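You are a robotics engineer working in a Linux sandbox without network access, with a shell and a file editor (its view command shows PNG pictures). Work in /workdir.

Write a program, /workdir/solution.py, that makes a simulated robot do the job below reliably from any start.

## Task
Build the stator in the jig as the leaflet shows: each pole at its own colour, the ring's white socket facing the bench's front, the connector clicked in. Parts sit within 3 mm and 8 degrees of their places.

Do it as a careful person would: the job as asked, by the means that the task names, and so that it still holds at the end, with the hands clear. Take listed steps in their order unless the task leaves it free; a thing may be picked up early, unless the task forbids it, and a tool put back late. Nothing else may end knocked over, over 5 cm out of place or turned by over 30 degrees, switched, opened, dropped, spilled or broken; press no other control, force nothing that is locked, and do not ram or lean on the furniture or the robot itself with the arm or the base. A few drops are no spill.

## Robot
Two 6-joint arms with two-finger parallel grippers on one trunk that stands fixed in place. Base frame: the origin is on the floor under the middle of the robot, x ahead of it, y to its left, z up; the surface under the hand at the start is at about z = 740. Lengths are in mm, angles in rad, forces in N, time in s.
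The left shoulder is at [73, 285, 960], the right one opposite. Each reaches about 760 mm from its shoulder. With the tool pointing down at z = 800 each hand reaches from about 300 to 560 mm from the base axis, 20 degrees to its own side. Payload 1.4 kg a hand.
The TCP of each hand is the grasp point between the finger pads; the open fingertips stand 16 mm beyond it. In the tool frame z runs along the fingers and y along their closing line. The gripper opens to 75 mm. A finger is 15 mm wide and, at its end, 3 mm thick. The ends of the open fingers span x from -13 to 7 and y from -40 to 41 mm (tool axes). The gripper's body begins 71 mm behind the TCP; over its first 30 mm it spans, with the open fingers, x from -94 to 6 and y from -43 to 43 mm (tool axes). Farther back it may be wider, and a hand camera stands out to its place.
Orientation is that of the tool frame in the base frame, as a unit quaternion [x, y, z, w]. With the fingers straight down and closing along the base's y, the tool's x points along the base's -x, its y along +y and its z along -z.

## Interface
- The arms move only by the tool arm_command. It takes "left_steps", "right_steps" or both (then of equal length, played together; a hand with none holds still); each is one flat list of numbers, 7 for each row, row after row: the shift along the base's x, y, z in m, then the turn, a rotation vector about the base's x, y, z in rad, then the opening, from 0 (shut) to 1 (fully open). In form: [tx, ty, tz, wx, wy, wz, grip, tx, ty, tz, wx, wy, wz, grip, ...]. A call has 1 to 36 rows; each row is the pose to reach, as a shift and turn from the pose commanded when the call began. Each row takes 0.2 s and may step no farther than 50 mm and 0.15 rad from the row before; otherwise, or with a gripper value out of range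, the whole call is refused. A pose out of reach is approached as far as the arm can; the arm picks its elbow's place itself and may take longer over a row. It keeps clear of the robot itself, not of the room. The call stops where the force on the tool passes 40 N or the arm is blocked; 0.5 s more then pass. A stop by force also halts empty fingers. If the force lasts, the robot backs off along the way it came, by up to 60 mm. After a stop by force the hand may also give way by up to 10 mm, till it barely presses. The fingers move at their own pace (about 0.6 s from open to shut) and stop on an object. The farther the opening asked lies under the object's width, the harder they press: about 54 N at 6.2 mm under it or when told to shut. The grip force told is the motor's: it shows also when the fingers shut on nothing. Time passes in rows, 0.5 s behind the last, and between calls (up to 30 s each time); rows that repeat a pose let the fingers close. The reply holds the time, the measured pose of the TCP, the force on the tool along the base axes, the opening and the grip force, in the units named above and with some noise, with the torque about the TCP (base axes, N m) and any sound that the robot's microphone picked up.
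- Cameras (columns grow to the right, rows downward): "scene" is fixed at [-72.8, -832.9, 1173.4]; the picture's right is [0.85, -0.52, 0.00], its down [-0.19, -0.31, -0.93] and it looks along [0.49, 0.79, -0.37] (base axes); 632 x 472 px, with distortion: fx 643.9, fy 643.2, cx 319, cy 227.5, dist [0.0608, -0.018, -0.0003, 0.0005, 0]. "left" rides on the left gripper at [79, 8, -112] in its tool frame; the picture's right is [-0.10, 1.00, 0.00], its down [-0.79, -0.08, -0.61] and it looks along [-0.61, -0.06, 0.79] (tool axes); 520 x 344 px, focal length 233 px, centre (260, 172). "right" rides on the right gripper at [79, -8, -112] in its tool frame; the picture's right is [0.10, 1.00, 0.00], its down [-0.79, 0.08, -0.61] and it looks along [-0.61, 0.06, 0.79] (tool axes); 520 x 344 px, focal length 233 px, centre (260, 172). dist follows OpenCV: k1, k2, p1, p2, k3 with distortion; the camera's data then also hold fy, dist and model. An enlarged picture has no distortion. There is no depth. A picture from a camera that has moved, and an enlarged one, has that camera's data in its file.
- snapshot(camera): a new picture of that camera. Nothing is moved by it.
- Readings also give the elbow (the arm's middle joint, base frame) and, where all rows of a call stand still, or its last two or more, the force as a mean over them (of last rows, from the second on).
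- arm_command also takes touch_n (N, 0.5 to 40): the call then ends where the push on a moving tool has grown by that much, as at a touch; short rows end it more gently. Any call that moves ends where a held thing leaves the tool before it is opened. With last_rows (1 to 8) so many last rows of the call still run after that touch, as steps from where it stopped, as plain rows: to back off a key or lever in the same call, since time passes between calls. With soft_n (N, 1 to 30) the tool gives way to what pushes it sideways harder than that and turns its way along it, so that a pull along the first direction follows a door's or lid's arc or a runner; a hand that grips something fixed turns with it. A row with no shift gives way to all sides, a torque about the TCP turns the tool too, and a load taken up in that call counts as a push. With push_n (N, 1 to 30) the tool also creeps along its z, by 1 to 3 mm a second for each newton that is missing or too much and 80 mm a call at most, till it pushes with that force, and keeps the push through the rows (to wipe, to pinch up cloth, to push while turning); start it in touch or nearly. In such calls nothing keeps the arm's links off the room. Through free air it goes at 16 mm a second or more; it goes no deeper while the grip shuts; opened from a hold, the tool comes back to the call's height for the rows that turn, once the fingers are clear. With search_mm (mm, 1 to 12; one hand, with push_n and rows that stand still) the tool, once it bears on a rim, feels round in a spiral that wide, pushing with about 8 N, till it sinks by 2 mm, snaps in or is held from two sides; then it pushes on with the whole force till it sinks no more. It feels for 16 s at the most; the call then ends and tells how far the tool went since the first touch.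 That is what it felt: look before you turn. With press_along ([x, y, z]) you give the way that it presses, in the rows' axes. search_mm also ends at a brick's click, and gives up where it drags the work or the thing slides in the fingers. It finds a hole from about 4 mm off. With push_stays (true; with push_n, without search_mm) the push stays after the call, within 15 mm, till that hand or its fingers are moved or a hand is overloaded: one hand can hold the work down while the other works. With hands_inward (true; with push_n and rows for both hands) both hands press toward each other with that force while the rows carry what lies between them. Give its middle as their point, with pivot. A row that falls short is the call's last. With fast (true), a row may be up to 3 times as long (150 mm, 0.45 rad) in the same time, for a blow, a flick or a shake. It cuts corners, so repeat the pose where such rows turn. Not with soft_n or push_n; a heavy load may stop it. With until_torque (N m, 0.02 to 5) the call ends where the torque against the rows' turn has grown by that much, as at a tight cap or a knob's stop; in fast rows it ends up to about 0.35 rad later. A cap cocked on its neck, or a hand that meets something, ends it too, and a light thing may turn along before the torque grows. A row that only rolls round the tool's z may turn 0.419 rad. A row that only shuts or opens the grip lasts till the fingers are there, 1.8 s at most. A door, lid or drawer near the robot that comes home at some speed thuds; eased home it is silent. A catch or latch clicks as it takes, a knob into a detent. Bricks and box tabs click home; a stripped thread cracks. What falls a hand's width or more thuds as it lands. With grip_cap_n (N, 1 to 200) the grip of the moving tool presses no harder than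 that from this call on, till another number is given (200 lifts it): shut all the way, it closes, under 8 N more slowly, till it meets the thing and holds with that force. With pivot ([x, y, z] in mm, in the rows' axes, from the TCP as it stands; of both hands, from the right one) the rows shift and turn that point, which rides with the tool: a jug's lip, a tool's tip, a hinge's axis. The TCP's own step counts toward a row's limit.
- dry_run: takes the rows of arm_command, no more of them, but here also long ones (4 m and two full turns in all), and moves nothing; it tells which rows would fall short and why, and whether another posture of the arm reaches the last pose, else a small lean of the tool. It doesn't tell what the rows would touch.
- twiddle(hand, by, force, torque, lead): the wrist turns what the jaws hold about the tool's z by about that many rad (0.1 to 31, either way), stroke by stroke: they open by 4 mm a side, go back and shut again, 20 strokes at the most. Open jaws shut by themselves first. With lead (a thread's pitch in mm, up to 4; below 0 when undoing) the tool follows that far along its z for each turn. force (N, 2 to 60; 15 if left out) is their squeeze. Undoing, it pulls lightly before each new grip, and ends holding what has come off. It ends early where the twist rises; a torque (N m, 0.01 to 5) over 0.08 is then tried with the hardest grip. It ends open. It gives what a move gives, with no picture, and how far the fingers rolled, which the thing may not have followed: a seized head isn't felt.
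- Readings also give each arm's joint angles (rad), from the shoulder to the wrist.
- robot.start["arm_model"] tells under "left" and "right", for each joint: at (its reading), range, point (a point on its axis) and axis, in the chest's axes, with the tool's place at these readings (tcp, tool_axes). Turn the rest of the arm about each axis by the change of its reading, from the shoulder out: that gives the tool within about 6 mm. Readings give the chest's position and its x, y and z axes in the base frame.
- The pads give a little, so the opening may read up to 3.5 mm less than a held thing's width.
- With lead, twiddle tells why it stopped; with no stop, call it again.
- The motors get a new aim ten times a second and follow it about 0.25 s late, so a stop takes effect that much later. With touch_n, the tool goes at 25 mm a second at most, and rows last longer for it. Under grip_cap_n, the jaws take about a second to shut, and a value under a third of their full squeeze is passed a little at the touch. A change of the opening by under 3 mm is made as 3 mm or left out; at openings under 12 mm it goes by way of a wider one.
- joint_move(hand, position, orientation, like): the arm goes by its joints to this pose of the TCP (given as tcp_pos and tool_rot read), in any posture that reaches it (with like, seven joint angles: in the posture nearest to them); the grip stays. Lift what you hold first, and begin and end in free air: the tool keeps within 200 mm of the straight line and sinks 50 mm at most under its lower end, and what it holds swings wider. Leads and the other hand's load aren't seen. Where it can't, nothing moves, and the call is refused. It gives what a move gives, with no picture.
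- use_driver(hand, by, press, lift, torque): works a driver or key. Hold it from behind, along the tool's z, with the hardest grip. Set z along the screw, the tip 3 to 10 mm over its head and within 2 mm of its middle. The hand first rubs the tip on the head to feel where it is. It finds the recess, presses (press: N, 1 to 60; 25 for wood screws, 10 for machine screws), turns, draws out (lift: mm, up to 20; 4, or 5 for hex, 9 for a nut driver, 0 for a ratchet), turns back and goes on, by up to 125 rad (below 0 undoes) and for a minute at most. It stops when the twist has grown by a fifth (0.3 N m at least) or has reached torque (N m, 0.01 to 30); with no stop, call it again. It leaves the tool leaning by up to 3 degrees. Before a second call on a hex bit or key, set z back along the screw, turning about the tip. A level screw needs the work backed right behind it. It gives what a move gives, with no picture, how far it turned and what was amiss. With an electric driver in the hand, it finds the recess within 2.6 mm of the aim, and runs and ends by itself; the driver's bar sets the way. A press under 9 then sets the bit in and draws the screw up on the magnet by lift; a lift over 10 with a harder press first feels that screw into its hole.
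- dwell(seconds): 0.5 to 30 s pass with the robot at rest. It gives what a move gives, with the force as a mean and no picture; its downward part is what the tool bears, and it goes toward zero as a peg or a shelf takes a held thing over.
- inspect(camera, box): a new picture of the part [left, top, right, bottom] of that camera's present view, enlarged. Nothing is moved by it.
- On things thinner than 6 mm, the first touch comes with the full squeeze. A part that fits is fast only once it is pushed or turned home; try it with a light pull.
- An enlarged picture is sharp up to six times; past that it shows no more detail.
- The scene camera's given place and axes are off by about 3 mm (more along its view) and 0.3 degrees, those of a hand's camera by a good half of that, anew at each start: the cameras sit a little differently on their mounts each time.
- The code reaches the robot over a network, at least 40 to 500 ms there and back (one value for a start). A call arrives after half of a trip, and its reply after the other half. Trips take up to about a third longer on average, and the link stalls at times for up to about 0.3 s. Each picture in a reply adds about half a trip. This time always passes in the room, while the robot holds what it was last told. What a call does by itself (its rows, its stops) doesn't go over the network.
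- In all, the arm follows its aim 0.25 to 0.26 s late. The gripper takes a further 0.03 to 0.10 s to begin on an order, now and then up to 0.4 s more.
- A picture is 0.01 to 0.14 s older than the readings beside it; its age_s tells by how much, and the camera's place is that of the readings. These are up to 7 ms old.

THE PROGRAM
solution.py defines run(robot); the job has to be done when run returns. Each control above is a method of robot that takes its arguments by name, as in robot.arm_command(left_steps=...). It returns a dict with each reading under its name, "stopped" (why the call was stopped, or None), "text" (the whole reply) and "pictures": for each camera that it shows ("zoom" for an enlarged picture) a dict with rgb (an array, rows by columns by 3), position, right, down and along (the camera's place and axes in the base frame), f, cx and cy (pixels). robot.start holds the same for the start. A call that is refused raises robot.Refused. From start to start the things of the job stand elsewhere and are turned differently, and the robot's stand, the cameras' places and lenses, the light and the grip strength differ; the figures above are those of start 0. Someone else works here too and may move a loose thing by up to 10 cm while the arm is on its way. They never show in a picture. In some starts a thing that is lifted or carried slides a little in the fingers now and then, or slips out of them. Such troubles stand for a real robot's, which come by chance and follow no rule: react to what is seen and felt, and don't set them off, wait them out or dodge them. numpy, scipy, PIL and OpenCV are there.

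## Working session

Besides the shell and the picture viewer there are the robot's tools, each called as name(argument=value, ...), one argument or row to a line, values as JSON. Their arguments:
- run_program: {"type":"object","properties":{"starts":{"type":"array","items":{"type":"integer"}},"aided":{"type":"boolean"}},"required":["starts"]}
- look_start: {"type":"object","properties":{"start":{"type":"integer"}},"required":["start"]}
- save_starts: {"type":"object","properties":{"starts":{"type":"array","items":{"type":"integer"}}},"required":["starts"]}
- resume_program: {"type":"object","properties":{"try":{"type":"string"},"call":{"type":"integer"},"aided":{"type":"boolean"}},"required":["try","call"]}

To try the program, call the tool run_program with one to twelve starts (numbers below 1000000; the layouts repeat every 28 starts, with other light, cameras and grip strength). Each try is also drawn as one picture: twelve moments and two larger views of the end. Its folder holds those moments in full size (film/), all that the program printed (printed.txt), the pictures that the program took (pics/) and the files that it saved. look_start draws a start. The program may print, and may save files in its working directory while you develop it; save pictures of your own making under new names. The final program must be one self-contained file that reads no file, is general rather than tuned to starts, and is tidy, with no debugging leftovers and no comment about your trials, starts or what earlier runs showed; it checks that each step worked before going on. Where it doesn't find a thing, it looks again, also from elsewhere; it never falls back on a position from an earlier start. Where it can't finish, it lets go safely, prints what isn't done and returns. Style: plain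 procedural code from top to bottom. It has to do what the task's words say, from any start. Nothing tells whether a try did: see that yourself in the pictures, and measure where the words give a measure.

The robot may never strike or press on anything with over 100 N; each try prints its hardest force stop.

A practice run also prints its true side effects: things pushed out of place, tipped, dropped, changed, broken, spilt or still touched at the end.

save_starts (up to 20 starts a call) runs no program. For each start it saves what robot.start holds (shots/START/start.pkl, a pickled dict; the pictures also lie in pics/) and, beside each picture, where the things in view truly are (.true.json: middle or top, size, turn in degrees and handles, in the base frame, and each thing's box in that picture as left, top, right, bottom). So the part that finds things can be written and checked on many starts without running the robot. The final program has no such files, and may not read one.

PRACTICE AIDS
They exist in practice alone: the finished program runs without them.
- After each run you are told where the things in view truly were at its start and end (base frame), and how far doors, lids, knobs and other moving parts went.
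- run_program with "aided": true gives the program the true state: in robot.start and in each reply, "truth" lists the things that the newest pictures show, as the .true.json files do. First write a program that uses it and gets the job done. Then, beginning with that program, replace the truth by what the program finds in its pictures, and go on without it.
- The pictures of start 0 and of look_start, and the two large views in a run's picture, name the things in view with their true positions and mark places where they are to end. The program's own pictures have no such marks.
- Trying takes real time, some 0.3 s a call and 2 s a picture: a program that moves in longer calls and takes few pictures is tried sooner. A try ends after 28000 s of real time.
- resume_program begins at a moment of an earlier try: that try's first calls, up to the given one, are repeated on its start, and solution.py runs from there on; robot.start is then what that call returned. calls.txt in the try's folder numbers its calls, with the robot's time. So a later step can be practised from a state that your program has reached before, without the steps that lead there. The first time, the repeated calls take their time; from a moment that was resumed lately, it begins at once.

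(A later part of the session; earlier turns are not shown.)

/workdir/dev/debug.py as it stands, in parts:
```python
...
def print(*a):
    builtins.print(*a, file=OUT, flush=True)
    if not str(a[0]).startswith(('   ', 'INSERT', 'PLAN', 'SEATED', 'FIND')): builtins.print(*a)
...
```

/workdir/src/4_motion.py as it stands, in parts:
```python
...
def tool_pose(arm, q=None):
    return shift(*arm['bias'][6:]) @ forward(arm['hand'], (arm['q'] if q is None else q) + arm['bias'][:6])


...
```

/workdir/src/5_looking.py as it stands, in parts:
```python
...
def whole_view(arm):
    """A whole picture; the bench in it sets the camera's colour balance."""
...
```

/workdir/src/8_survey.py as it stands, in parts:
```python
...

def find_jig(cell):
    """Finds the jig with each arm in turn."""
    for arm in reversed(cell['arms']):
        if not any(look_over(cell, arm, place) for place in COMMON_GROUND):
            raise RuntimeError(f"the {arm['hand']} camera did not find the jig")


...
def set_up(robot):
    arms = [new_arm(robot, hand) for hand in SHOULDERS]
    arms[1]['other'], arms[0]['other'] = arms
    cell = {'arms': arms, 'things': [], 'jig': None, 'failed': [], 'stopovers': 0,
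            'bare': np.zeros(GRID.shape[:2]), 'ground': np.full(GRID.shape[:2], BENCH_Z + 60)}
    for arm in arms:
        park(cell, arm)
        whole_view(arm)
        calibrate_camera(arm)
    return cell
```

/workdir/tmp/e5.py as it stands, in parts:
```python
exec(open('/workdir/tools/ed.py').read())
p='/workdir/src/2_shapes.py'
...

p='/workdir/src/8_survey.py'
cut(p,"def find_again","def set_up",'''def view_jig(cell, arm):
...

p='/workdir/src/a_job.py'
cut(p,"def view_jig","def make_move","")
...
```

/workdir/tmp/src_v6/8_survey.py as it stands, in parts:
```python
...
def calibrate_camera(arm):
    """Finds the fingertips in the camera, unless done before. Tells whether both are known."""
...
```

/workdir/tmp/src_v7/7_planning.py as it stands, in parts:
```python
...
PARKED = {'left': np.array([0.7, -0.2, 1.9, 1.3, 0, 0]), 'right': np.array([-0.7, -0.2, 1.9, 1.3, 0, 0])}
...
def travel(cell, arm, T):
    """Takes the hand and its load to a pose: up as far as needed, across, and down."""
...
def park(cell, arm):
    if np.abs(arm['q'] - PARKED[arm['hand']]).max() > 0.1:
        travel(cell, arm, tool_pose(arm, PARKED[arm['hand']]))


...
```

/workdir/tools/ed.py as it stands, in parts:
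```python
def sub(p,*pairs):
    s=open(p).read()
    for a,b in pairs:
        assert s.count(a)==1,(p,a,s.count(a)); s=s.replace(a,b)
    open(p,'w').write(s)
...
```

run_program(
  starts=[14,15,16,17,18,19,20,21,22,23],
)

```text
start 14: the program ran to its end; ended at 2029 s after 920 calls; force stops 0; side effects: none; picture: runs/029_start14/film.png
truly, at the start (base frame, mm): red wound pole middle [496.0, 3.0, 753.0], turned 115.0 degrees; yellow wound pole middle [396.0, -7.0, 753.0], turned 168.0 degrees; blue wound pole middle [502.0, 48.0, 753.0], turned 178.0 degrees; red wound pole middle [315.0, -7.0, 753.0], turned 159.0 degrees; yellow wound pole middle [540.0, 63.0, 753.0], turned 178.0 degrees; blue wound pole middle [362.0, 1.0, 753.0], turned -177.0 degrees; red wound pole middle [454.0, 40.0, 753.0], turned -90.0 degrees; yellow wound pole middle [372.0, 118.0, 753.0], turned -168.0 degrees; blue wound pole middle [501.0, 101.0, 753.0], turned -50.0 degrees; stator shell middle [387.0, -251.0, 751.0], turned 176.0 degrees; bus ring middle [281.0, -209.0, 749.0], turned -73.0 degrees; rotor can middle [509.0, -151.0, 759.0], turned -88.0 degrees; phase connector middle [495.0, -325.0, 754.0], turned -90.0 degrees; nine-pole stator leaflet middle [676.0, -96.0, 873.0], turned -87.0 degrees
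truly, at the end (base frame, mm): red wound pole middle [455.0, -72.0, 767.0], turned 60.0 degrees; yellow wound pole middle [396.0, -7.0, 753.0], turned 168.0 degrees; blue wound pole middle [502.0, 48.0, 753.0], turned 178.0 degrees; red wound pole middle [290.0, 18.0, 753.0], turned 0.0 degrees; yellow wound pole middle [540.0, 63.0, 753.0], turned 178.0 degrees; blue wound pole middle [362.0, 1.0, 753.0], turned -177.0 degrees; red wound pole middle [425.0, -90.0, 767.0], turned 179.0 degrees; yellow wound pole middle [372.0, 118.0, 753.0], turned -168.0 degrees; blue wound pole middle [501.0, 101.0, 753.0], turned -50.0 degrees; stator shell middle [387.0, -251.0, 751.0], turned 176.0 degrees; bus ring middle [281.0, -209.0, 749.0], turned -73.0 degrees; rotor can middle [509.0, -151.0, 759.0], turned -88.0 degrees; phase connector middle [495.0, -325.0, 754.0], turned -90.0 degrees
Not finished: the red pole could not be fitted. Not fitted: red pole, yellow pole, blue pole, shell, ring, can, connector.

start 15: the program ran to its end; ended at 1038 s after 439 calls; force stops 0; side effects: none; picture: runs/029_start15/film.png
truly, at the start (base frame, mm): red wound pole middle [387.0, -47.0, 753.0], turned 144.0 degrees; yellow wound pole middle [547.0, 56.0, 753.0], turned -177.0 degrees; blue wound pole middle [390.0, 37.0, 753.0], turned -142.0 degrees; red wound pole middle [338.0, 85.0, 753.0], turned 142.0 degrees; yellow wound pole middle [481.0, 37.0, 753.0], turned -136.0 degrees; blue wound pole middle [450.0, 86.0, 753.0], turned -144.0 degrees; red wound pole middle [582.0, 53.0, 753.0], turned 145.0 degrees; yellow wound pole middle [262.0, 105.0, 753.0], turned 156.0 degrees; blue wound pole middle [518.0, 119.0, 753.0], turned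 -168.0 degrees; stator shell middle [338.0, -165.0, 751.0], turned -89.0 degrees; bus ring middle [352.0, -261.0, 749.0], turned -87.0 degrees; rotor can middle [566.0, -175.0, 759.0], turned 95.0 degrees; phase connector middle [508.0, -229.0, 744.0], turned 75.0 degrees; nine-pole stator leaflet middle [748.0, -179.0, 873.0], turned -100.0 degrees
truly, at the end (base frame, mm): red wound pole middle [387.0, -47.0, 753.0], turned 144.0 degrees; yellow wound pole middle [547.0, 56.0, 753.0], turned -177.0 degrees; blue wound pole middle [390.0, 37.0, 753.0], turned -142.0 degrees; red wound pole middle [338.0, 85.0, 753.0], turned 142.0 degrees; yellow wound pole middle [481.0, 37.0, 753.0], turned -136.0 degrees; blue wound pole middle [450.0, 86.0, 753.0], turned -144.0 degrees; red wound pole middle [582.0, 53.0, 753.0], turned 145.0 degrees; yellow wound pole middle [262.0, 105.0, 753.0], turned 156.0 degrees; blue wound pole middle [518.0, 119.0, 753.0], turned -168.0 degrees; stator shell middle [338.0, -165.0, 751.0], turned -89.0 degrees; bus ring middle [352.0, -261.0, 749.0], turned -87.0 degrees; rotor can middle [566.0, -175.0, 759.0], turned 95.0 degrees; phase connector middle [508.0, -229.0, 744.0], turned 75.0 degrees
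Not finished: the red pole could not be fitted. Not fitted: red pole, yellow pole, blue pole, shell, ring, can, connector.

start 16: the program ran to its end; ended at 1267 s after 848 calls; force stops 0; side effects: none; picture: runs/029_start16/film.png
truly, at the start (base frame, mm): red wound pole middle [328.0, 127.0, 753.0], turned -173.0 degrees; yellow wound pole middle [477.0, 125.0, 753.0], turned 84.0 degrees; blue wound pole middle [410.0, 118.0, 753.0], turned -100.0 degrees; red wound pole middle [535.0, 187.0, 753.0], turned 177.0 degrees; yellow wound pole middle [471.0, 164.0, 753.0], turned 9.0 degrees; blue wound pole middle [377.0, 179.0, 753.0], turned -172.0 degrees; red wound pole middle [492.0, 256.0, 753.0], turned 173.0 degrees; yellow wound pole middle [354.0, 278.0, 753.0], turned -139.0 degrees; blue wound pole middle [371.0, 226.0, 753.0], turned -156.0 degrees; stator shell middle [494.0, -25.0, 751.0], turned 153.0 degrees; bus ring middle [309.0, -171.0, 749.0], turned -32.0 degrees; rotor can middle [558.0, 138.0, 759.0], turned 140.0 degrees; phase connector middle [495.0, -175.0, 754.0], turned -90.0 degrees; nine-pole stator leaflet middle [733.0, -43.0, 873.0], turned -89.0 degrees
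truly, at the end (base frame, mm): red wound pole middle [424.0, 60.0, 767.0], turned 180.0 degrees; yellow wound pole middle [429.0, 46.0, 767.0], turned -140.0 degrees; stator shell middle [443.0, 60.0, 773.0], turned 153.0 degrees; bus ring middle [443.0, 60.0, 789.0], turned -93.0 degrees; rotor can middle [444.0, 60.0, 785.0], turned 111.0 degrees; phase connector middle [422.0, 61.0, 803.0], turned -90.0 degrees
The stator is built.

start 17: the program ran to its end; ended at 933 s after 754 calls; force stops 0; side effects: none; picture: runs/029_start17/film.png
truly, at the start (base frame, mm): red wound pole middle [557.0, 141.0, 753.0], turned 156.0 degrees; yellow wound pole middle [467.0, 196.0, 753.0], turned -146.0 degrees; blue wound pole middle [578.0, 189.0, 753.0], turned 178.0 degrees; red wound pole middle [378.0, 163.0, 753.0], turned 131.0 degrees; yellow wound pole middle [538.0, 248.0, 753.0], turned 162.0 degrees; blue wound pole middle [492.0, 155.0, 753.0], turned -142.0 degrees; red wound pole middle [602.0, 290.0, 753.0], turned -55.0 degrees; yellow wound pole middle [524.0, 205.0, 753.0], turned -159.0 degrees; blue wound pole middle [609.0, 246.0, 753.0], turned -147.0 degrees; stator shell middle [398.0, 49.0, 751.0], turned -69.0 degrees; bus ring middle [428.0, -115.0, 749.0], turned 38.0 degrees; rotor can middle [524.0, -92.0, 759.0], turned -77.0 degrees; phase connector middle [523.0, -252.0, 744.0], turned -164.0 degrees
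truly, at the end (base frame, mm): yellow wound pole middle [479.0, 46.0, 767.0], turned -140.0 degrees; yellow wound pole middle [492.0, 80.0, 767.0], turned 100.0 degrees; red wound pole middle [474.0, 60.0, 767.0], turned 179.0 degrees; blue wound pole middle [479.0, 73.0, 767.0], turned 140.0 degrees; stator shell middle [494.0, 60.0, 773.0], turned -8.0 degrees; bus ring middle [494.0, 60.0, 789.0], turned -88.0 degrees; rotor can middle [494.0, 60.0, 785.0], turned -51.0 degrees; phase connector middle [472.0, 59.0, 803.0], turned 93.0 degrees
The stator is built.

start 18: the program ran to its end; ended at 843 s after 704 calls; force stops 0; side effects: none; picture: runs/029_start18/film.png
truly, at the start (base frame, mm): red wound pole middle [382.0, 132.0, 753.0], turned -165.0 degrees; yellow wound pole middle [360.0, 96.0, 753.0], turned 168.0 degrees; blue wound pole middle [504.0, 164.0, 753.0], turned 167.0 degrees; red wound pole middle [577.0, 123.0, 753.0], turned -124.0 degrees; yellow wound pole middle [552.0, 210.0, 753.0], turned -157.0 degrees; blue wound pole middle [439.0, 63.0, 753.0], turned 161.0 degrees; red wound pole middle [576.0, 256.0, 753.0], turned 136.0 degrees; yellow wound pole middle [341.0, 140.0, 753.0], turned 155.0 degrees; blue wound pole middle [419.0, 227.0, 753.0], turned -137.0 degrees; stator shell middle [614.0, -308.0, 751.0], turned 175.0 degrees; bus ring middle [334.0, -107.0, 749.0], turned -40.0 degrees; rotor can middle [509.0, 88.0, 759.0], turned -145.0 degrees; phase connector middle [664.0, -186.0, 744.0], turned -37.0 degrees; nine-pole stator leaflet middle [715.0, 120.0, 873.0], turned -87.0 degrees
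truly, at the end (base frame, mm): yellow wound pole middle [479.0, -3.0, 767.0], turned -140.0 degrees; stator shell middle [494.0, 9.0, 773.0], turned -155.0 degrees; bus ring middle [494.0, 10.0, 789.0], turned -92.0 degrees; rotor can middle [494.0, 10.0, 785.0], turned -141.0 degrees; phase connector middle [472.0, 10.0, 803.0], turned 87.0 degrees
The stator is built.

start 19: the program ran to its end; ended at 1196 s after 845 calls; force stops 0; side effects: none; picture: runs/029_start19/film.png
truly, at the start (base frame, mm): red wound pole middle [424.0, 122.0, 753.0], turned 170.0 degrees; yellow wound pole middle [493.0, 89.0, 753.0], turned -166.0 degrees; blue wound pole middle [517.0, 125.0, 753.0], turned 173.0 degrees; red wound pole middle [599.0, 206.0, 753.0], turned 174.0 degrees; yellow wound pole middle [481.0, 158.0, 753.0], turned -179.0 degrees; blue wound pole middle [344.0, 146.0, 753.0], turned -139.0 degrees; red wound pole middle [551.0, 286.0, 753.0], turned 164.0 degrees; yellow wound pole middle [331.0, 192.0, 753.0], turned 168.0 degrees; blue wound pole middle [491.0, 280.0, 753.0], turned -169.0 degrees; stator shell middle [415.0, -96.0, 751.0], turned 158.0 degrees; bus ring middle [578.0, -119.0, 749.0], turned -102.0 degrees; rotor can middle [655.0, 78.0, 759.0], turned 30.0 degrees; phase connector middle [516.0, -127.0, 744.0], turned -63.0 degrees
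truly, at the end (base frame, mm): yellow wound pole middle [491.0, 30.0, 767.0], turned 99.0 degrees; yellow wound pole middle [479.0, -4.0, 767.0], turned -140.0 degrees; stator shell middle [494.0, 10.0, 773.0], turned 160.0 degrees; bus ring middle [493.0, 10.0, 789.0], turned -90.0 degrees; rotor can middle [494.0, 10.0, 785.0], turned 5.0 degrees; phase connector middle [472.0, 10.0, 803.0], turned 88.0 degrees
The stator is built.

start 20: the program ran to its end; ended at 76 s after 49 calls; force stops 0; side effects: none; picture: runs/029_start20/film.png
truly, at the start (base frame, mm): red wound pole middle [489.0, 73.0, 753.0], turned 67.0 degrees; yellow wound pole middle [366.0, 36.0, 753.0], turned 178.0 degrees; blue wound pole middle [564.0, 125.0, 753.0], turned -156.0 degrees; red wound pole middle [327.0, 150.0, 753.0], turned -174.0 degrees; yellow wound pole middle [382.0, 84.0, 753.0], turned -135.0 degrees; blue wound pole middle [300.0, 69.0, 753.0], turned -172.0 degrees; red wound pole middle [579.0, 181.0, 753.0], turned -24.0 degrees; yellow wound pole middle [450.0, 125.0, 753.0], turned 125.0 degrees; blue wound pole middle [509.0, 183.0, 753.0], turned 176.0 degrees; stator shell middle [467.0, -90.0, 751.0], turned -170.0 degrees; bus ring middle [386.0, -221.0, 749.0], turned -40.0 degrees; rotor can middle [595.0, -9.0, 759.0], turned -168.0 degrees; phase connector middle [495.0, -225.0, 754.0], turned -90.0 degrees; nine-pole stator leaflet middle [731.0, 39.0, 873.0], turned -89.0 degrees
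truly, at the end (base frame, mm): red wound pole middle [489.0, 73.0, 753.0], turned 67.0 degrees; yellow wound pole middle [366.0, 36.0, 753.0], turned 178.0 degrees; blue wound pole middle [564.0, 125.0, 753.0], turned -156.0 degrees; red wound pole middle [327.0, 150.0, 753.0], turned -174.0 degrees; yellow wound pole middle [382.0, 84.0, 753.0], turned -135.0 degrees; blue wound pole middle [300.0, 69.0, 753.0], turned -172.0 degrees; red wound pole middle [579.0, 181.0, 753.0], turned -24.0 degrees; yellow wound pole middle [450.0, 125.0, 753.0], turned 125.0 degrees; blue wound pole middle [509.0, 183.0, 753.0], turned 176.0 degrees; stator shell middle [467.0, -90.0, 751.0], turned -170.0 degrees; bus ring middle [386.0, -221.0, 749.0], turned -40.0 degrees; rotor can middle [595.0, -9.0, 759.0], turned -168.0 degrees; phase connector middle [495.0, -225.0, 754.0], turned -90.0 degrees
Not finished: the left camera did not find the jig. Not fitted: red pole, yellow pole, blue pole, shell, ring, can, connector.

start 21: the program ran to its end; ended at 964 s after 725 calls; force stops 0; side effects: none; picture: runs/029_start21/film.png
truly, at the start (base frame, mm): red wound pole middle [356.0, 159.0, 753.0], turned -35.0 degrees; yellow wound pole middle [412.0, 76.0, 753.0], turned 169.0 degrees; blue wound pole middle [620.0, 23.0, 753.0], turned -166.0 degrees; red wound pole middle [398.0, 160.0, 753.0], turned -178.0 degrees; yellow wound pole middle [526.0, 73.0, 753.0], turned 178.0 degrees; blue wound pole middle [545.0, 114.0, 753.0], turned 156.0 degrees; red wound pole middle [514.0, 206.0, 753.0], turned 145.0 degrees; yellow wound pole middle [402.0, 119.0, 753.0], turned 171.0 degrees; blue wound pole middle [606.0, 158.0, 753.0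], turned -166.0 degrees; stator shell middle [588.0, -150.0, 751.0], turned -124.0 degrees; bus ring middle [328.0, -201.0, 749.0], turned 150.0 degrees; rotor can middle [485.0, -142.0, 759.0], turned -134.0 degrees; phase connector middle [545.0, -225.0, 754.0], turned -90.0 degrees
truly, at the end (base frame, mm): yellow wound pole middle [491.0, 29.0, 767.0], turned 99.0 degrees; blue wound pole middle [480.0, 22.0, 767.0], turned 139.0 degrees; red wound pole middle [505.0, 27.0, 767.0], turned 59.0 degrees; stator shell middle [494.0, 9.0, 773.0], turned -91.0 degrees; bus ring middle [494.0, 9.0, 789.0], turned -90.0 degrees; rotor can middle [494.0, 9.0, 785.0], turned -129.0 degrees; phase connector middle [472.0, 9.0, 803.0], turned -91.0 degrees
The stator is built.

start 22: the program ran to its end; ended at 1206 s after 857 calls; force stops 0; side effects: none; picture: runs/029_start22/film.png
truly, at the start (base frame, mm): red wound pole middle [331.0, 110.0, 753.0], turned 171.0 degrees; yellow wound pole middle [383.0, 51.0, 753.0], turned 160.0 degrees; blue wound pole middle [469.0, 81.0, 753.0], turned 165.0 degrees; red wound pole middle [602.0, 203.0, 753.0], turned -155.0 degrees; yellow wound pole middle [641.0, 158.0, 753.0], turned -17.0 degrees; blue wound pole middle [532.0, 113.0, 753.0], turned -150.0 degrees; red wound pole middle [577.0, 243.0, 753.0], turned 174.0 degrees; yellow wound pole middle [395.0, 140.0, 753.0], turned -92.0 degrees; blue wound pole middle [393.0, 226.0, 753.0], turned -150.0 degrees; stator shell middle [246.0, -181.0, 751.0], turned 30.0 degrees; bus ring middle [388.0, -279.0, 749.0], turned 22.0 degrees; rotor can middle [395.0, -112.0, 759.0], turned -116.0 degrees; phase connector middle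 [500.0, -260.0, 744.0], turned 54.0 degrees; nine-pole stator leaflet middle [709.0, -109.0, 873.0], turned -85.0 degrees
truly, at the end (base frame, mm): red wound pole middle [474.0, 10.0, 767.0], turned 180.0 degrees; yellow wound pole middle [479.0, -4.0, 767.0], turned -140.0 degrees; blue wound pole middle [492.0, -11.0, 767.0], turned -100.0 degrees; stator shell middle [495.0, 10.0, 773.0], turned 1.0 degrees; bus ring middle [495.0, 10.0, 789.0], turned -90.0 degrees; rotor can middle [496.0, 10.0, 785.0], turned -121.0 degrees; phase connector middle [473.0, 10.0, 803.0], turned 91.0 degrees
The stator is built.

start 23: the program ran to its end; ended at 814 s after 726 calls; force stops 0; side effects: none; picture: runs/029_start23/film.png
truly, at the start (base frame, mm): red wound pole middle [326.0, 166.0, 753.0], turned 172.0 degrees; yellow wound pole middle [462.0, 184.0, 753.0], turned -169.0 degrees; blue wound pole middle [510.0, 62.0, 753.0], turned 172.0 degrees; red wound pole middle [509.0, 190.0, 753.0], turned -100.0 degrees; yellow wound pole middle [450.0, 228.0, 753.0], turned -167.0 degrees; blue wound pole middle [370.0, 197.0, 753.0], turned -175.0 degrees; red wound pole middle [542.0, 318.0, 753.0], turned 157.0 degrees; yellow wound pole middle [268.0, 294.0, 753.0], turned -105.0 degrees; blue wound pole middle [413.0, 306.0, 753.0], turned -158.0 degrees; stator shell middle [267.0, 77.0, 751.0], turned 84.0 degrees; bus ring middle [381.0, -67.0, 749.0], turned -128.0 degrees; rotor can middle [467.0, -56.0, 759.0], turned -166.0 degrees; phase connector middle [501.0, -145.0, 746.0], turned -113.0 degrees; nine-pole stator leaflet middle [660.0, 41.0, 873.0], turned -85.0 degrees
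truly, at the end (base frame, mm): red wound pole middle [424.0, 60.0, 767.0], turned 180.0 degrees; yellow wound pole middle [441.0, 80.0, 767.0], turned 99.0 degrees; blue wound pole middle [429.0, 73.0, 767.0], turned 140.0 degrees; stator shell middle [444.0, 60.0, 773.0], turned 25.0 degrees; bus ring middle [444.0, 59.0, 789.0], turned -88.0 degrees; rotor can middle [444.0, 59.0, 785.0], turned -161.0 degrees; phase connector middle [422.0, 58.0, 803.0], turned 90.0 degrees
The stator is built.
```

```bash
cd /workdir && cp solution.py tmp/solution_029.py && rm -rf tmp/src_v8 && cp -r src tmp/src_v8 && cat mk.sh && cat dev/debug.py && cat tools/lib.py tools/see.py tools/seg.sh tools/ov.sh && ls runs/029_start20/pics | tr '\n' ' '
```

```text
#!/bin/sh
cd /workdir && cat src/*.py "$@" dev/debug.py > solution.py && python3 -c "exec(open('solution.py').read())"


# ======== development hooks
import pickle, time, traceback
np.set_printoptions(precision=2, suppress=True, linewidth=200)
LOG = []; NPIC = [0]; CALLS = [0]
def deg(o): return np.r_[o[:3], np.degrees(o[3:])]
def draw(view, mesh, T, others=(), s=1.5, txt=''):
    im = cv2.resize(np.clip(view['rgb'], 0, 255).astype(np.uint8), None, fx=s, fy=s, interpolation=cv2.INTER_CUBIC)
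    l = outline(view, mesh, T, others)
    if len(l['points']):
        uv = project(view, apply(T, l['points']))[0]; px, cl = trace(view, l, T, 2)
        for u, p, c in zip(uv, px, cl):
            ok = c > 0.15 and np.linalg.norm(u - p) < 1.2
            cv2.circle(im, tuple(int(x) for x in np.rint((u + .5) * s - .5)), 1, (0, 255, 0) if ok else (255, 0, 255), -1)
    cv2.putText(im, txt, (4, 14), 0, 0.5, (255, 255, 0), 1, 16)
    return im
_measure, _play, _tap, _follow, _make_view = measure, play, tap, follow, make_view
LAST = {}
def make_view(picture, gain, T):
    NPIC[0] += 1
    LAST['pic'] = dict(n=NPIC[0], jpg=cv2.imencode('.jpg', picture['rgb'][..., ::-1], [1, 95, cv2.IMWRITE_JPEG_SAMPLING_FACTOR, cv2.IMWRITE_JPEG_SAMPLING_FACTOR_444])[1], f=picture['f'], cx=picture['cx'], cy=picture['cy'], gain=np.array(gain), T=T.copy(), call=CALLS[0])
    LOG.append(dict(kind='pic', **LAST['pic']))
    return _make_view(picture, gain, T)
def measure(cell, arm, thing, guesses, search, doubt, level=True, **o):
    T0 = thing['T'].copy()
    T, q = _measure(cell, arm, thing, guesses, search, doubt, level=level, **o); RES.clear()
    LOG.append(dict(kind='measure', n=NPIC[0], what=thing['kind'], T0=T0, guesses=guesses, T=T, q=q, search=search, doubt=doubt, level=level, tool=tool_pose(arm), gap=arm['gap'], hand=arm['hand'], joints=arm['q'].copy(), bias=arm['bias'].copy(), held=thing is arm['load'],
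                    others=[(t['kind'], t['T'].copy()) for t in cell['things'] if t is not thing and apart(t['T'], T0) < 160]))
    print(f"    #{NPIC[0]} {thing['kind']} q={q:.2f}", deg(offset(T, T0)), ('in hand', (inv(tool_pose(arm)) @ T)[:3, 3]) if thing is arm['load'] else '')
    return T, q
def play(arm, aims, **o):
    q0 = arm['q'].copy(); r = _play(arm, aims, **o)
    LOG.append(dict(kind='play', hand=arm['hand'], q0=q0, aims=np.array(aims), q=arm['q'].copy(), kick=arm['kick'].copy(), f=r[arm['hand'] + '_ft_force'], gap=arm['gap'], t=r['t'], call=CALLS[0]))
    extra = [l for l in r['text'].split('\n') if not l.startswith(('t:', 'left', 'right', 'chest'))]
    if r['stopped'] or extra: print('  !! call', CALLS[0], extra)
    return r
def tap(arm, now, goal, slack):
    q0 = arm['q'].copy(); r = _tap(arm, now, goal, slack)
    print(f'   tap c{CALLS[0]} miss', deg(gauge(goal, np.ones(6)) @ offset(goal, now)), 'want', np.rint((LOG[-1]['aims'][-1] - q0) * 1e3), 'got', np.rint((arm['q'] - q0) * 1e3), 'gap', arm['gap'])
    return r
def follow(arm, path):
    r = _follow(arm, path)
    print(f"   move c{CALLS[0]} t={LOG[-1]['t']} {arm['hand']} rows", len(path), 'to', tool_pose(arm)[:3, 3], 'err', np.rint((arm['q'] - path[-1]) * 1e3), (tool_pose(arm) - tool_pose(arm, path[-1]))[:3, 3], 'gap', arm['gap'])
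    return r
_dip = dip
def dip(arm, depth):
    q0 = arm['q'].copy(); _dip(arm, depth); print(f'   dip c{CALLS[0]}', round(depth, 1), np.rint((arm['q'] - q0) * 1e3))
_insert, _watch = insert, watch
def insert(cell, arm, seat, grasp):
    LAST['seat'] = inv(host_of(cell, arm['load'])['T']) @ seat; r = _insert(cell, arm, seat, grasp); print(f'INSERT c{CALLS[0]}', r); return r
def watch(cell, arm, grasp):
    r = _watch(cell, arm, grasp); print(f'     at #{NPIC[0]}', deg(offset(inv(host_of(cell, arm['load'])['T'] @ LAST['seat']) @ arm['load']['T'], np.eye(4))), '' if r else 'LOST'); return r
_plan_move, _is_seated, _identify, _askew_fit = plan_move, is_seated, identify, askew_fit
def plan_move(cell, things, seats):
    checkpoint(cell, things[0]['kind']); t = time.time(); p = _plan_move(cell, things, seats); th = p['thing']
    print(f"PLAN c{CALLS[0]}", th['kind'], middle(th), 'up', th['T'][2, :3], p['arm']['hand'], ('seat' if p['seat'] else 'bench') + '*' * p['grasp']['spare'], p['goal'][:3, 3], 'effort', round(p['effort'], 2), 'z', (as_it_rests(th) @ p['grasp']['tool'])[:3, 2], (p['goal'] @ p['grasp']['tool'])[:3, 2], 'q', joints_for(p['arm'], p['goal'] @ p['grasp']['tool']), round(time.time() - t, 1))
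    return p
def is_seated(cell, arm, thing):
    seat = seat_of(cell, thing)
    before = deg(offset(inv(seat) @ thing['T'], np.eye(4)))
    r = _is_seated(cell, arm, thing); print(f'SEATED c{CALLS[0]}', thing['kind'], r, 'released at', before, 'now', deg(offset(inv(seat) @ thing['T'], np.eye(4)))); return r
_identify_jig, _best_fit = identify_jig, best_fit
RES = []
def best_fit(*a, **o):
    r = _best_fit(*a, **o); RES.append(r); return r
def askew_fit(*a):
    r = _askew_fit(*a); RES.append(r); print('    askew', round(r[1], 2), r[0][:3, 3], r[0][:3, 2]); return r
def note(cell, arm, kind, place, r):
    print(f'    #{NPIC[0]} identify', kind, place, r is not None, np.array([q for T, q in RES]))
    T, q = max(RES, key=lambda x: x[1]); RES.clear()
    if T is not None:
        LOG.append(dict(kind='measure', n=NPIC[0], what=kind, place=place, T=T, q=q, tool=tool_pose(arm), gap=arm['gap'], hand=arm['hand'], joints=arm['q'].copy(), bias=arm['bias'].copy(), others=[(t['kind'], t['T'].copy()) for t in cell['things'] if apart(t['T'], T) < 160 and not (kind == 'jig' == t['kind'])]))
    return r
def identify(cell, arm, kind, place, **o): return note(cell, arm, kind, place, _identify(cell, arm, kind, place, **o))
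def identify_jig(cell, arm, place): return note(cell, arm, 'jig', place, _identify_jig(cell, arm, place))
def snap(cell):
    return pickle.dumps(dict(cell, bare=cell['bare'].astype(np.float16), ground=cell['ground'].astype(np.float16), **{'wide ground': cell['wide ground'].astype(np.float16)}, arms=[{k: v for k, v in a.items() if k not in ('robot', 'grasp', 'other')} for a in cell['arms']]))
def checkpoint(cell, kind):
    import zlib
    LOG.append(dict(kind='state', call=CALLS[0], next=kind, cell=zlib.compress(snap(cell))))
_find_again, _survey = find_again, survey
def find_again(cell, things):
    print(f'FIND c{CALLS[0]} again', *[x for t in things for x in (t['kind'], middle(t))]); _find_again(cell, things); print(f'FIND c{CALLS[0]} found', *[x for t in cell['things'][-len(things):] for x in (middle(t), t['T'][2, :3])])
def survey(cell):
    print(f'FIND c{CALLS[0]} survey'); _survey(cell); print(f'FIND c{CALLS[0]} surveyed', [(t['kind'][:3], *np.rint(middle(t)).astype(int).tolist()) for t in cell['things']])
class Counter:
    def __init__(self, robot): self.r = robot
    def __getattr__(self, k):
        a = getattr(self.r, k)
        if k in ('arm_command', 'inspect', 'snapshot', 'dwell', 'dry_run', 'joint_move'): CALLS[0] += 1
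        return a
_run = run
import builtins
OUT = open('full.txt', 'w')
def print(*a):
    builtins.print(*a, file=OUT, flush=True)
    if not str(a[0]).startswith(('   ', 'INSERT', 'PLAN', 'SEATED', 'FIND')): builtins.print(*a)
def run(robot):
    t = time.time(); c = time.process_time()
    try: _run(Counter(robot))
    except Exception: print(traceback.format_exc()[-600:])
    print('wall', round(time.time() - t), 'cpu', round(time.process_time() - c), 'calls', CALLS[0])
    pickle.dump(LOG, open('log.pkl', 'wb'))
import os; os.environ["OPENBLAS_NUM_THREADS"]="1"
import sys, glob, pickle, time; sys.path[:0]=['/workdir/tools']
from plot import panel, grid as pgrid
for _f in sorted(glob.glob('/workdir/src/*.py')): exec(compile(open(_f).read(),_f,'exec'))
np.set_printoptions(precision=2,suppress=True,linewidth=190)
_d=open('/workdir/dev/debug.py').read(); exec(_d[_d.index('def deg'):_d.index('_measure, _play')])
def rundir(r): return sorted(glob.glob(f'/workdir/runs/{r}*' if '_' not in r else f'/workdir/runs/{r.replace("_","_start") if "start" not in r else r}'))[0]
def loadlog(r): return [{'kind':None,**e} for e in pickle.load(open(rundir(r)+'/log.pkl','rb'))]
def topic(e): return dict(rgb=cv2.imdecode(e['jpg'],1)[...,::-1],f=e['f'],cx=e['cx'],cy=e['cy'])
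def toview(e): return make_view(topic(e),e['gain'],e['T'])
def others_of(m): return [moved(finger_mesh(m['gap']),m['tool'])]+[moved(KINDS[k]['mesh'],T) for k,T in m['others']]
import zlib
def states(r): return [e for e in loadlog(r) if e['kind']=='state']
def tocell(e):
    c=pickle.loads(zlib.decompress(e['cell'])); c['bare']=c['bare'].astype(float); c['ground']=c['ground'].astype(float); return c
def plan_img(cell,s=2):
    g=cell['ground']-BENCH_Z
    im=np.dstack([np.clip(g*4,0,255),cell['bare']*160,np.clip(g*1,0,255)]).astype(np.uint8)
    im=cv2.resize(im,None,fx=s,fy=s,interpolation=cv2.INTER_NEAREST)
    for t in cell['things']:
        m=middle(t); c=(int((m[1]+640)/2*s),int((m[0]-100)/2*s)); cv2.circle(im,c,int(KINDS[t['kind']]['radius']/2*s),(255,255,255),1)
    im=np.ascontiguousarray(im[::-1,::-1])
    for t in cell['things']:
        m=middle(t); c=(im.shape[1]-int((m[1]+640)/2*s),im.shape[0]-int((m[0]-100)/2*s))
        if not t.get('fitted'): cv2.putText(im,t['kind'][:3],(c[0]+6,c[1]),0,0.35,(255,255,0),1,16)
    return im
exec(open('/workdir/tools/lib.py').read())
L=loadlog(sys.argv[1]); cols=int(sys.argv[2]); s=float(sys.argv[3])
P={e['n']:e for e in L if e['kind']=='pic'}; M={e['n']:e for e in L if e['kind']=='measure'}
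ns=[]
for a in sys.argv[4:]:
    if a=='whole': ns+=[n for n in P if P[n]['f']<240]
    elif '-' in a: x,y=map(int,a.split('-')); ns+=range(x,y+1)
    else: ns.append(a)
ims=[]
for n in ns:
    raw=str(n).endswith('r'); n=int(str(n).rstrip('r'))
    v=toview(P[n])
    if n in M and not raw: m=M[n]; ims.append(draw(v,KINDS[m['what']]['mesh'],m['T'],others_of(m),s,f"{n} {m['what']} {m['q']:.2f}"))
    else:
        im=cv2.resize(np.clip(topic(P[n])['rgb']*P[n]['gain'],0,255).astype(np.uint8),None,fx=s,fy=s,interpolation=cv2.INTER_CUBIC); cv2.putText(im,str(n),(4,14),0,0.5,(255,255,0),1,16); ims.append(im)
pgrid(ims,cols,'/workdir/tmp/a.png')
#!/bin/bash
# run, first call, last call
f=$(ls -d /workdir/runs/${1/_/_start}* | head -1)/full.txt
awk -v a=$2 -v b=$3 '{ if (match($0,/ c[0-9]+ /)) { c=substr($0,RSTART+2,RLENGTH-3)+0 } if (c>=a && c<=b) print }' $f | sed -E 's/\. / /g; s/\.\]/]/g; s/ +/ /g; s/\[ /[/g; s/array//; s/\(.in hand., /H/; s/[()]//g' | cut -c1-${4:-150}
#!/bin/bash
f=$(ls -d /workdir/runs/${1/_/_start} | head -1)/full.txt
grep -E '^(PLAN|INSERT|SEATED|FIND|  !!)' $f | sed -E 's/\. / /g; s/\.\]/]/g; s/ +/ /g; s/\[ /[/g; s/([0-9]{2,})\.[0-9]+/\1/g; s/ pole//; s/ up \[[^]]* 1 ?\]//; s/ q \[.*//' | grep -v 'INSERT.*True' | sed -E 's/(SEATED.*True) released at \[[^ ]+ [^ ]+ ([^ ]+).*/\1 \2/' | cut -c1-${2:-150}
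000_left.json 000_left.png 000_right.json 000_right.png 000_scene.json 000_scene.png 001_zoom.json 001_zoom.png 003_zoom.json 003_zoom.png 007_left.json 007_left.png 008_zoom.json 008_zoom.png 009_zoom.json 009_zoom.png 012_right.json 012_right.png 013_zoom.json 013_zoom.png 014_zoom.json 014_zoom.png 017_right.json 017_right.png 018_zoom.json 018_zoom.png 019_zoom.json 019_zoom.png 020_zoom.json 020_zoom.png 021_zoom.json 021_zoom.png 023_zoom.json 023_zoom.png 024_zoom.json 024_zoom.png 025_zoom.json 025_zoom.png 026_zoom.json 026_zoom.png 027_zoom.json 027_zoom.png 028_zoom.json 028_zoom.png 029_zoom.json 029_zoom.png 030_zoom.json 030_zoom.png 032_zoom.json 032_zoom.png 037_left.json 037_left.png 038_zoom.json 038_zoom.png 039_zoom.json 039_zoom.png 041_left.json 041_left.png 042_zoom.json 042_zoom.png 043_zoom.json 043_zoom.png 046_left.json 046_left.png 047_zoom.json 047_zoom.png 048_zoom.json 048_zoom.png 050_left.json 050_left.png 051_zoom.json 051_zoom.png 053_zoom.json 053_zoom.png 055_left.json 055_left.png 056_zoom.json 056_zoom.png 057_zoom.json 057_zoom.png 
```

View /workdir/runs/029_start20/film.png

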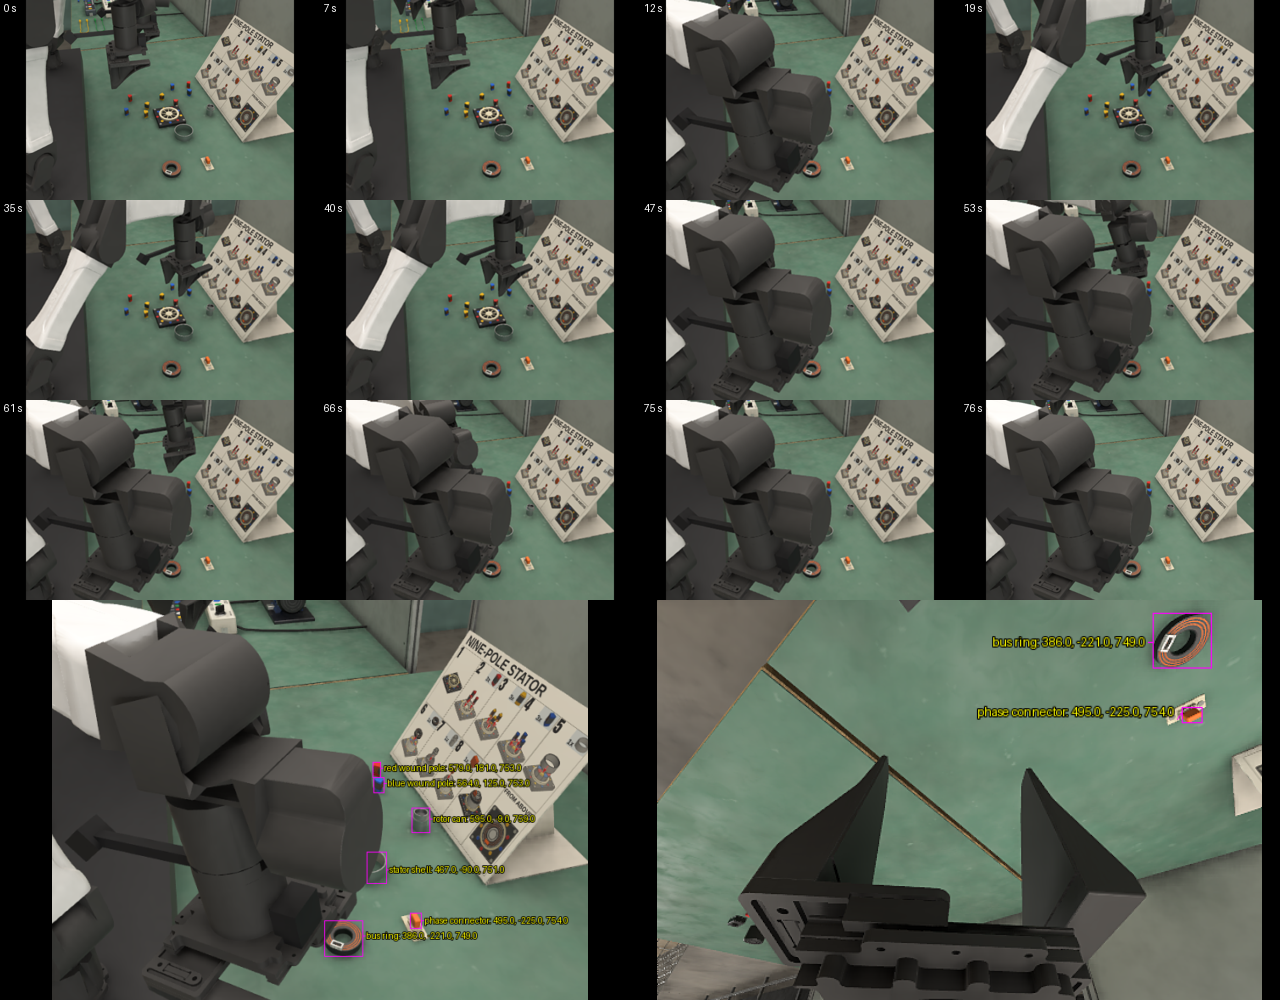

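```bash
cd /workdir && python - <<'E'
exec(open('tools/lib.py').read())
d='runs/029_start20/pics/'
ims=[]
for n in '007_left 008_zoom 009_zoom 037_left 038_zoom 039_zoom 046_left 047_zoom 048_zoom'.split():
    im=cv2.imread(d+n+'.png')[...,::-1]; print(n,im.shape, np.median(im[:100].reshape(-1,3),0)); ims.append(cv2.resize(im,(416,275)))
pgrid(ims,3,'tmp/a.png')
E
```

```text
007_left (344, 520, 3) [106. 131. 112.]
008_zoom (344, 520, 3) [ 84. 106.  90.]
009_zoom (344, 520, 3) [ 83. 104.  89.]
037_left (344, 520, 3) [ 99. 121. 105.]
038_zoom (344, 520, 3) [79. 99. 84.]
039_zoom (344, 520, 3) [ 83. 105.  89.]
046_left (344, 520, 3) [104. 129. 111.]
047_zoom (344, 520, 3) [78. 97. 83.]
048_zoom (344, 520, 3) [ 84. 105.  90.]
```

View /workdir/tmp/a.png

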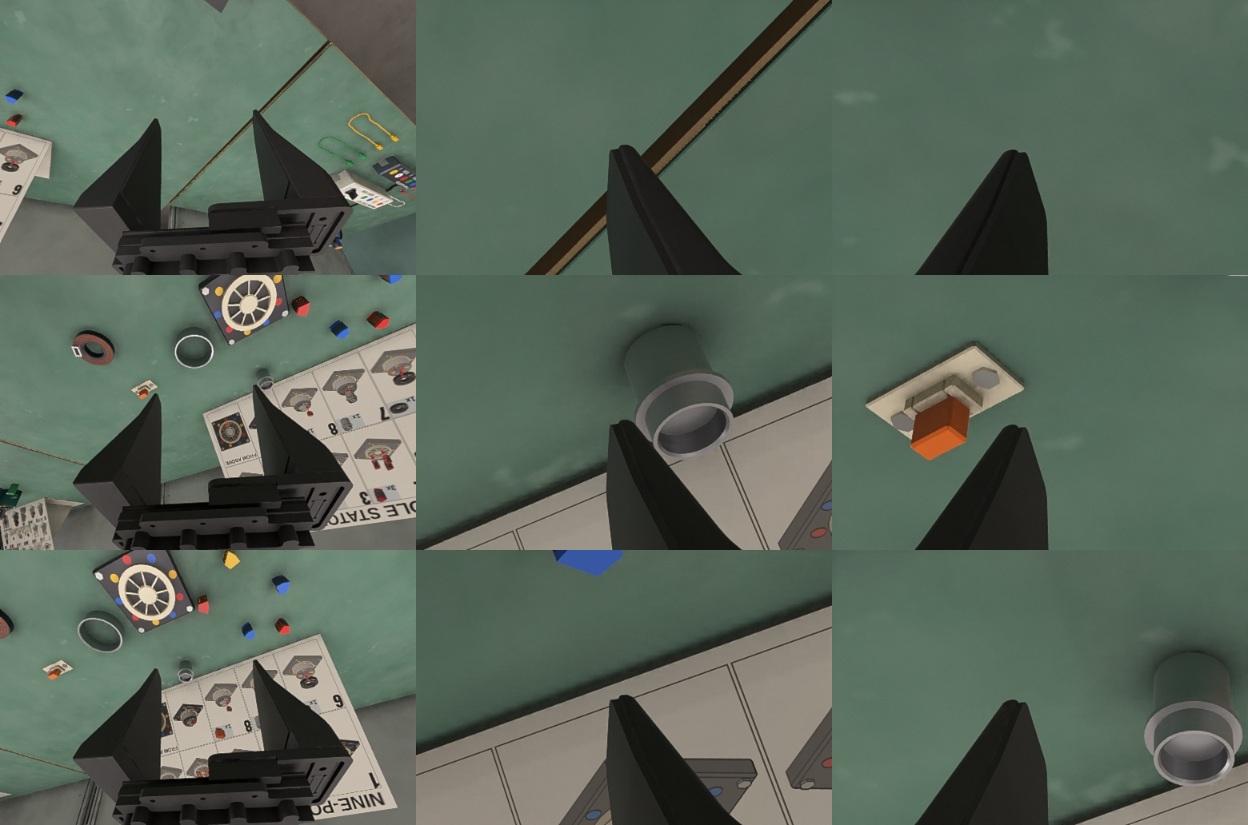

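```bash
cd /workdir && python - <<'E'
exec(open('tools/ed.py').read())
sub('src/8_survey.py',("""    for arm in arms:
        park(cell, arm)
        whole_view(arm)
        calibrate_camera(arm)
    return cell
""","""    for arm in arms:
        park(cell, arm)
    return cell


def calibrate_cameras(cell):
    \"\"\"Moves each hand about at its own side till its camera has seen both fingertips against bare bench thrice.\"\"\"
    for arm in cell['arms']:
        for roll, swing in itertools.product((0, 0.5, -0.5, 1, -1), (0.7, 0.55, 0.4, 0.25)):
            if min(map(len, arm['fingertips'].values())) < 3:
                q = PARKED[arm['hand']]
                travel(cell, arm, tool_pose(arm, np.r_[np.sign(q[0]) * swing, q[1:5], roll]))
                whole_view(arm)
                calibrate_camera(arm)
"""))
sub('src/a_job.py',("""    try:
        find_jig(cell)""","""    try:
        calibrate_cameras(cell)
        find_jig(cell)"""))
E
./mk.sh; sed -n 1,5p runs/029_start15/calls.txt | cut -c1-200; awk '{print $3,$4}' runs/029_start15/calls.txt | tail -5
```

```text
1 0.3 s inspect
2 1.7 s joint_move
3 2.2 s inspect
4 3.6 s joint_move
5 7.0 s arm_command
s arm_command
s arm_command
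s arm_command
s inspect
s arm_command
```

run_program(
  starts=[14,15,20],
)

```text
start 14: the program ran to its end; ended at 1980 s after 1037 calls; force stops 0; side effects: none; picture: runs/030_start14/film.png
truly, at the start (base frame, mm): red wound pole middle [496.0, 3.0, 753.0], turned 115.0 degrees; yellow wound pole middle [396.0, -7.0, 753.0], turned 168.0 degrees; blue wound pole middle [502.0, 48.0, 753.0], turned 178.0 degrees; red wound pole middle [315.0, -7.0, 753.0], turned 159.0 degrees; yellow wound pole middle [540.0, 63.0, 753.0], turned 178.0 degrees; blue wound pole middle [362.0, 1.0, 753.0], turned -177.0 degrees; red wound pole middle [454.0, 40.0, 753.0], turned -90.0 degrees; yellow wound pole middle [372.0, 118.0, 753.0], turned -168.0 degrees; blue wound pole middle [501.0, 101.0, 753.0], turned -50.0 degrees; stator shell middle [387.0, -251.0, 751.0], turned 176.0 degrees; bus ring middle [281.0, -209.0, 749.0], turned -73.0 degrees; rotor can middle [509.0, -151.0, 759.0], turned -88.0 degrees; phase connector middle [495.0, -325.0, 754.0], turned -90.0 degrees; nine-pole stator leaflet middle [676.0, -96.0, 873.0], turned -87.0 degrees
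truly, at the end (base frame, mm): red wound pole middle [455.0, -73.0, 767.0], turned 59.0 degrees; yellow wound pole middle [441.0, -71.0, 767.0], turned 99.0 degrees; blue wound pole middle [429.0, -77.0, 767.0], turned 140.0 degrees; red wound pole middle [424.0, -91.0, 767.0], turned -179.0 degrees; yellow wound pole middle [464.0, -97.0, 767.0], turned -19.0 degrees; blue wound pole middle [464.0, -83.0, 767.0], turned 20.0 degrees; red wound pole middle [455.0, -108.0, 767.0], turned -60.0 degrees; yellow wound pole middle [429.0, -103.0, 767.0], turned -139.0 degrees; blue wound pole middle [441.0, -110.0, 767.0], turned -101.0 degrees; stator shell middle [444.0, -91.0, 773.0], turned -35.0 degrees; bus ring middle [444.0, -91.0, 789.0], turned -90.0 degrees; rotor can middle [444.0, -91.0, 785.0], turned -89.0 degrees; phase connector middle [422.0, -91.0, 803.0], turned -91.0 degrees
  !! call 381 ['stopped in row 12 (right hand): the held thing left the tool; the commanded pose is now the measured one']
  !! call 540 ['stopped in row 9 (left hand): the held thing left the tool; the commanded pose is now the measured one']
  !! call 596 ['stopped in row 5 (left hand): the held thing left the tool; the commanded pose is now the measured one']
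  !! call 1024 ['heard: snap']
The stator is built.
wall 2022 cpu 341 calls 1037

start 15: the program ran to its end; ended at 2875 s after 1360 calls; force stops 0; side effects: none; picture: runs/030_start15/film.png
truly, at the start (base frame, mm): red wound pole middle [387.0, -47.0, 753.0], turned 144.0 degrees; yellow wound pole middle [547.0, 56.0, 753.0], turned -177.0 degrees; blue wound pole middle [390.0, 37.0, 753.0], turned -142.0 degrees; red wound pole middle [338.0, 85.0, 753.0], turned 142.0 degrees; yellow wound pole middle [481.0, 37.0, 753.0], turned -136.0 degrees; blue wound pole middle [450.0, 86.0, 753.0], turned -144.0 degrees; red wound pole middle [582.0, 53.0, 753.0], turned 145.0 degrees; yellow wound pole middle [262.0, 105.0, 753.0], turned 156.0 degrees; blue wound pole middle [518.0, 119.0, 753.0], turned -168.0 degrees; stator shell middle [338.0, -165.0, 751.0], turned -89.0 degrees; bus ring middle [352.0, -261.0, 749.0], turned -87.0 degrees; rotor can middle [566.0, -175.0, 759.0], turned 95.0 degrees; phase connector middle [508.0, -229.0, 744.0], turned 75.0 degrees; nine-pole stator leaflet middle [748.0, -179.0, 873.0], turned -100.0 degrees
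truly, at the end (base frame, mm): red wound pole middle [424.0, -90.0, 767.0], turned -180.0 degrees; yellow wound pole middle [441.0, -70.0, 767.0], turned 99.0 degrees; blue wound pole middle [429.0, -77.0, 767.0], turned 141.0 degrees; red wound pole middle [455.0, -73.0, 767.0], turned 58.0 degrees; yellow wound pole middle [464.0, -97.0, 767.0], turned -20.0 degrees; blue wound pole middle [463.0, -83.0, 767.0], turned 19.0 degrees; red wound pole middle [455.0, -107.0, 767.0], turned -60.0 degrees; yellow wound pole middle [429.0, -103.0, 767.0], turned -140.0 degrees; blue wound pole middle [442.0, -110.0, 767.0], turned -100.0 degrees; stator shell middle [444.0, -90.0, 773.0], turned -148.0 degrees; bus ring middle [443.0, -90.0, 789.0], turned -87.0 degrees; rotor can middle [444.0, -90.0, 785.0], turned 92.0 degrees; phase connector middle [422.0, -91.0, 803.0], turned 90.0 degrees
  !! call 269 ['stopped in row 10 (right hand): the held thing left the tool; the commanded pose is now the measured one']
  !! call 644 ['stopped in row 14 (left hand): the held thing left the tool; the commanded pose is now the measured one']
  !! call 780 ['stopped in row 7 (left hand): the held thing left the tool; the commanded pose is now the measured one']
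  !! call 1347 ['heard: snap']
The stator is built.
wall 2704 cpu 645 calls 1360

start 20: the program ran to its end; ended at 1111 s after 798 calls; force stops 0; side effects: none; picture: runs/030_start20/film.png
truly, at the start (base frame, mm): red wound pole middle [489.0, 73.0, 753.0], turned 67.0 degrees; yellow wound pole middle [366.0, 36.0, 753.0], turned 178.0 degrees; blue wound pole middle [564.0, 125.0, 753.0], turned -156.0 degrees; red wound pole middle [327.0, 150.0, 753.0], turned -174.0 degrees; yellow wound pole middle [382.0, 84.0, 753.0], turned -135.0 degrees; blue wound pole middle [300.0, 69.0, 753.0], turned -172.0 degrees; red wound pole middle [579.0, 181.0, 753.0], turned -24.0 degrees; yellow wound pole middle [450.0, 125.0, 753.0], turned 125.0 degrees; blue wound pole middle [509.0, 183.0, 753.0], turned 176.0 degrees; stator shell middle [467.0, -90.0, 751.0], turned -170.0 degrees; bus ring middle [386.0, -221.0, 749.0], turned -40.0 degrees; rotor can middle [595.0, -9.0, 759.0], turned -168.0 degrees; phase connector middle [495.0, -225.0, 754.0], turned -90.0 degrees; nine-pole stator leaflet middle [731.0, 39.0, 873.0], turned -89.0 degrees
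truly, at the end (base frame, mm): yellow wound pole middle [429.0, -3.0, 767.0], turned -140.0 degrees; stator shell middle [444.0, 8.0, 773.0], turned -141.0 degrees; bus ring middle [444.0, 9.0, 789.0], turned -89.0 degrees; rotor can middle [444.0, 9.0, 785.0], turned -168.0 degrees; phase connector middle [422.0, 8.0, 803.0], turned -89.0 degrees
  !! call 785 ['heard: snap']
The stator is built.
wall 1246 cpu 170 calls 798
```

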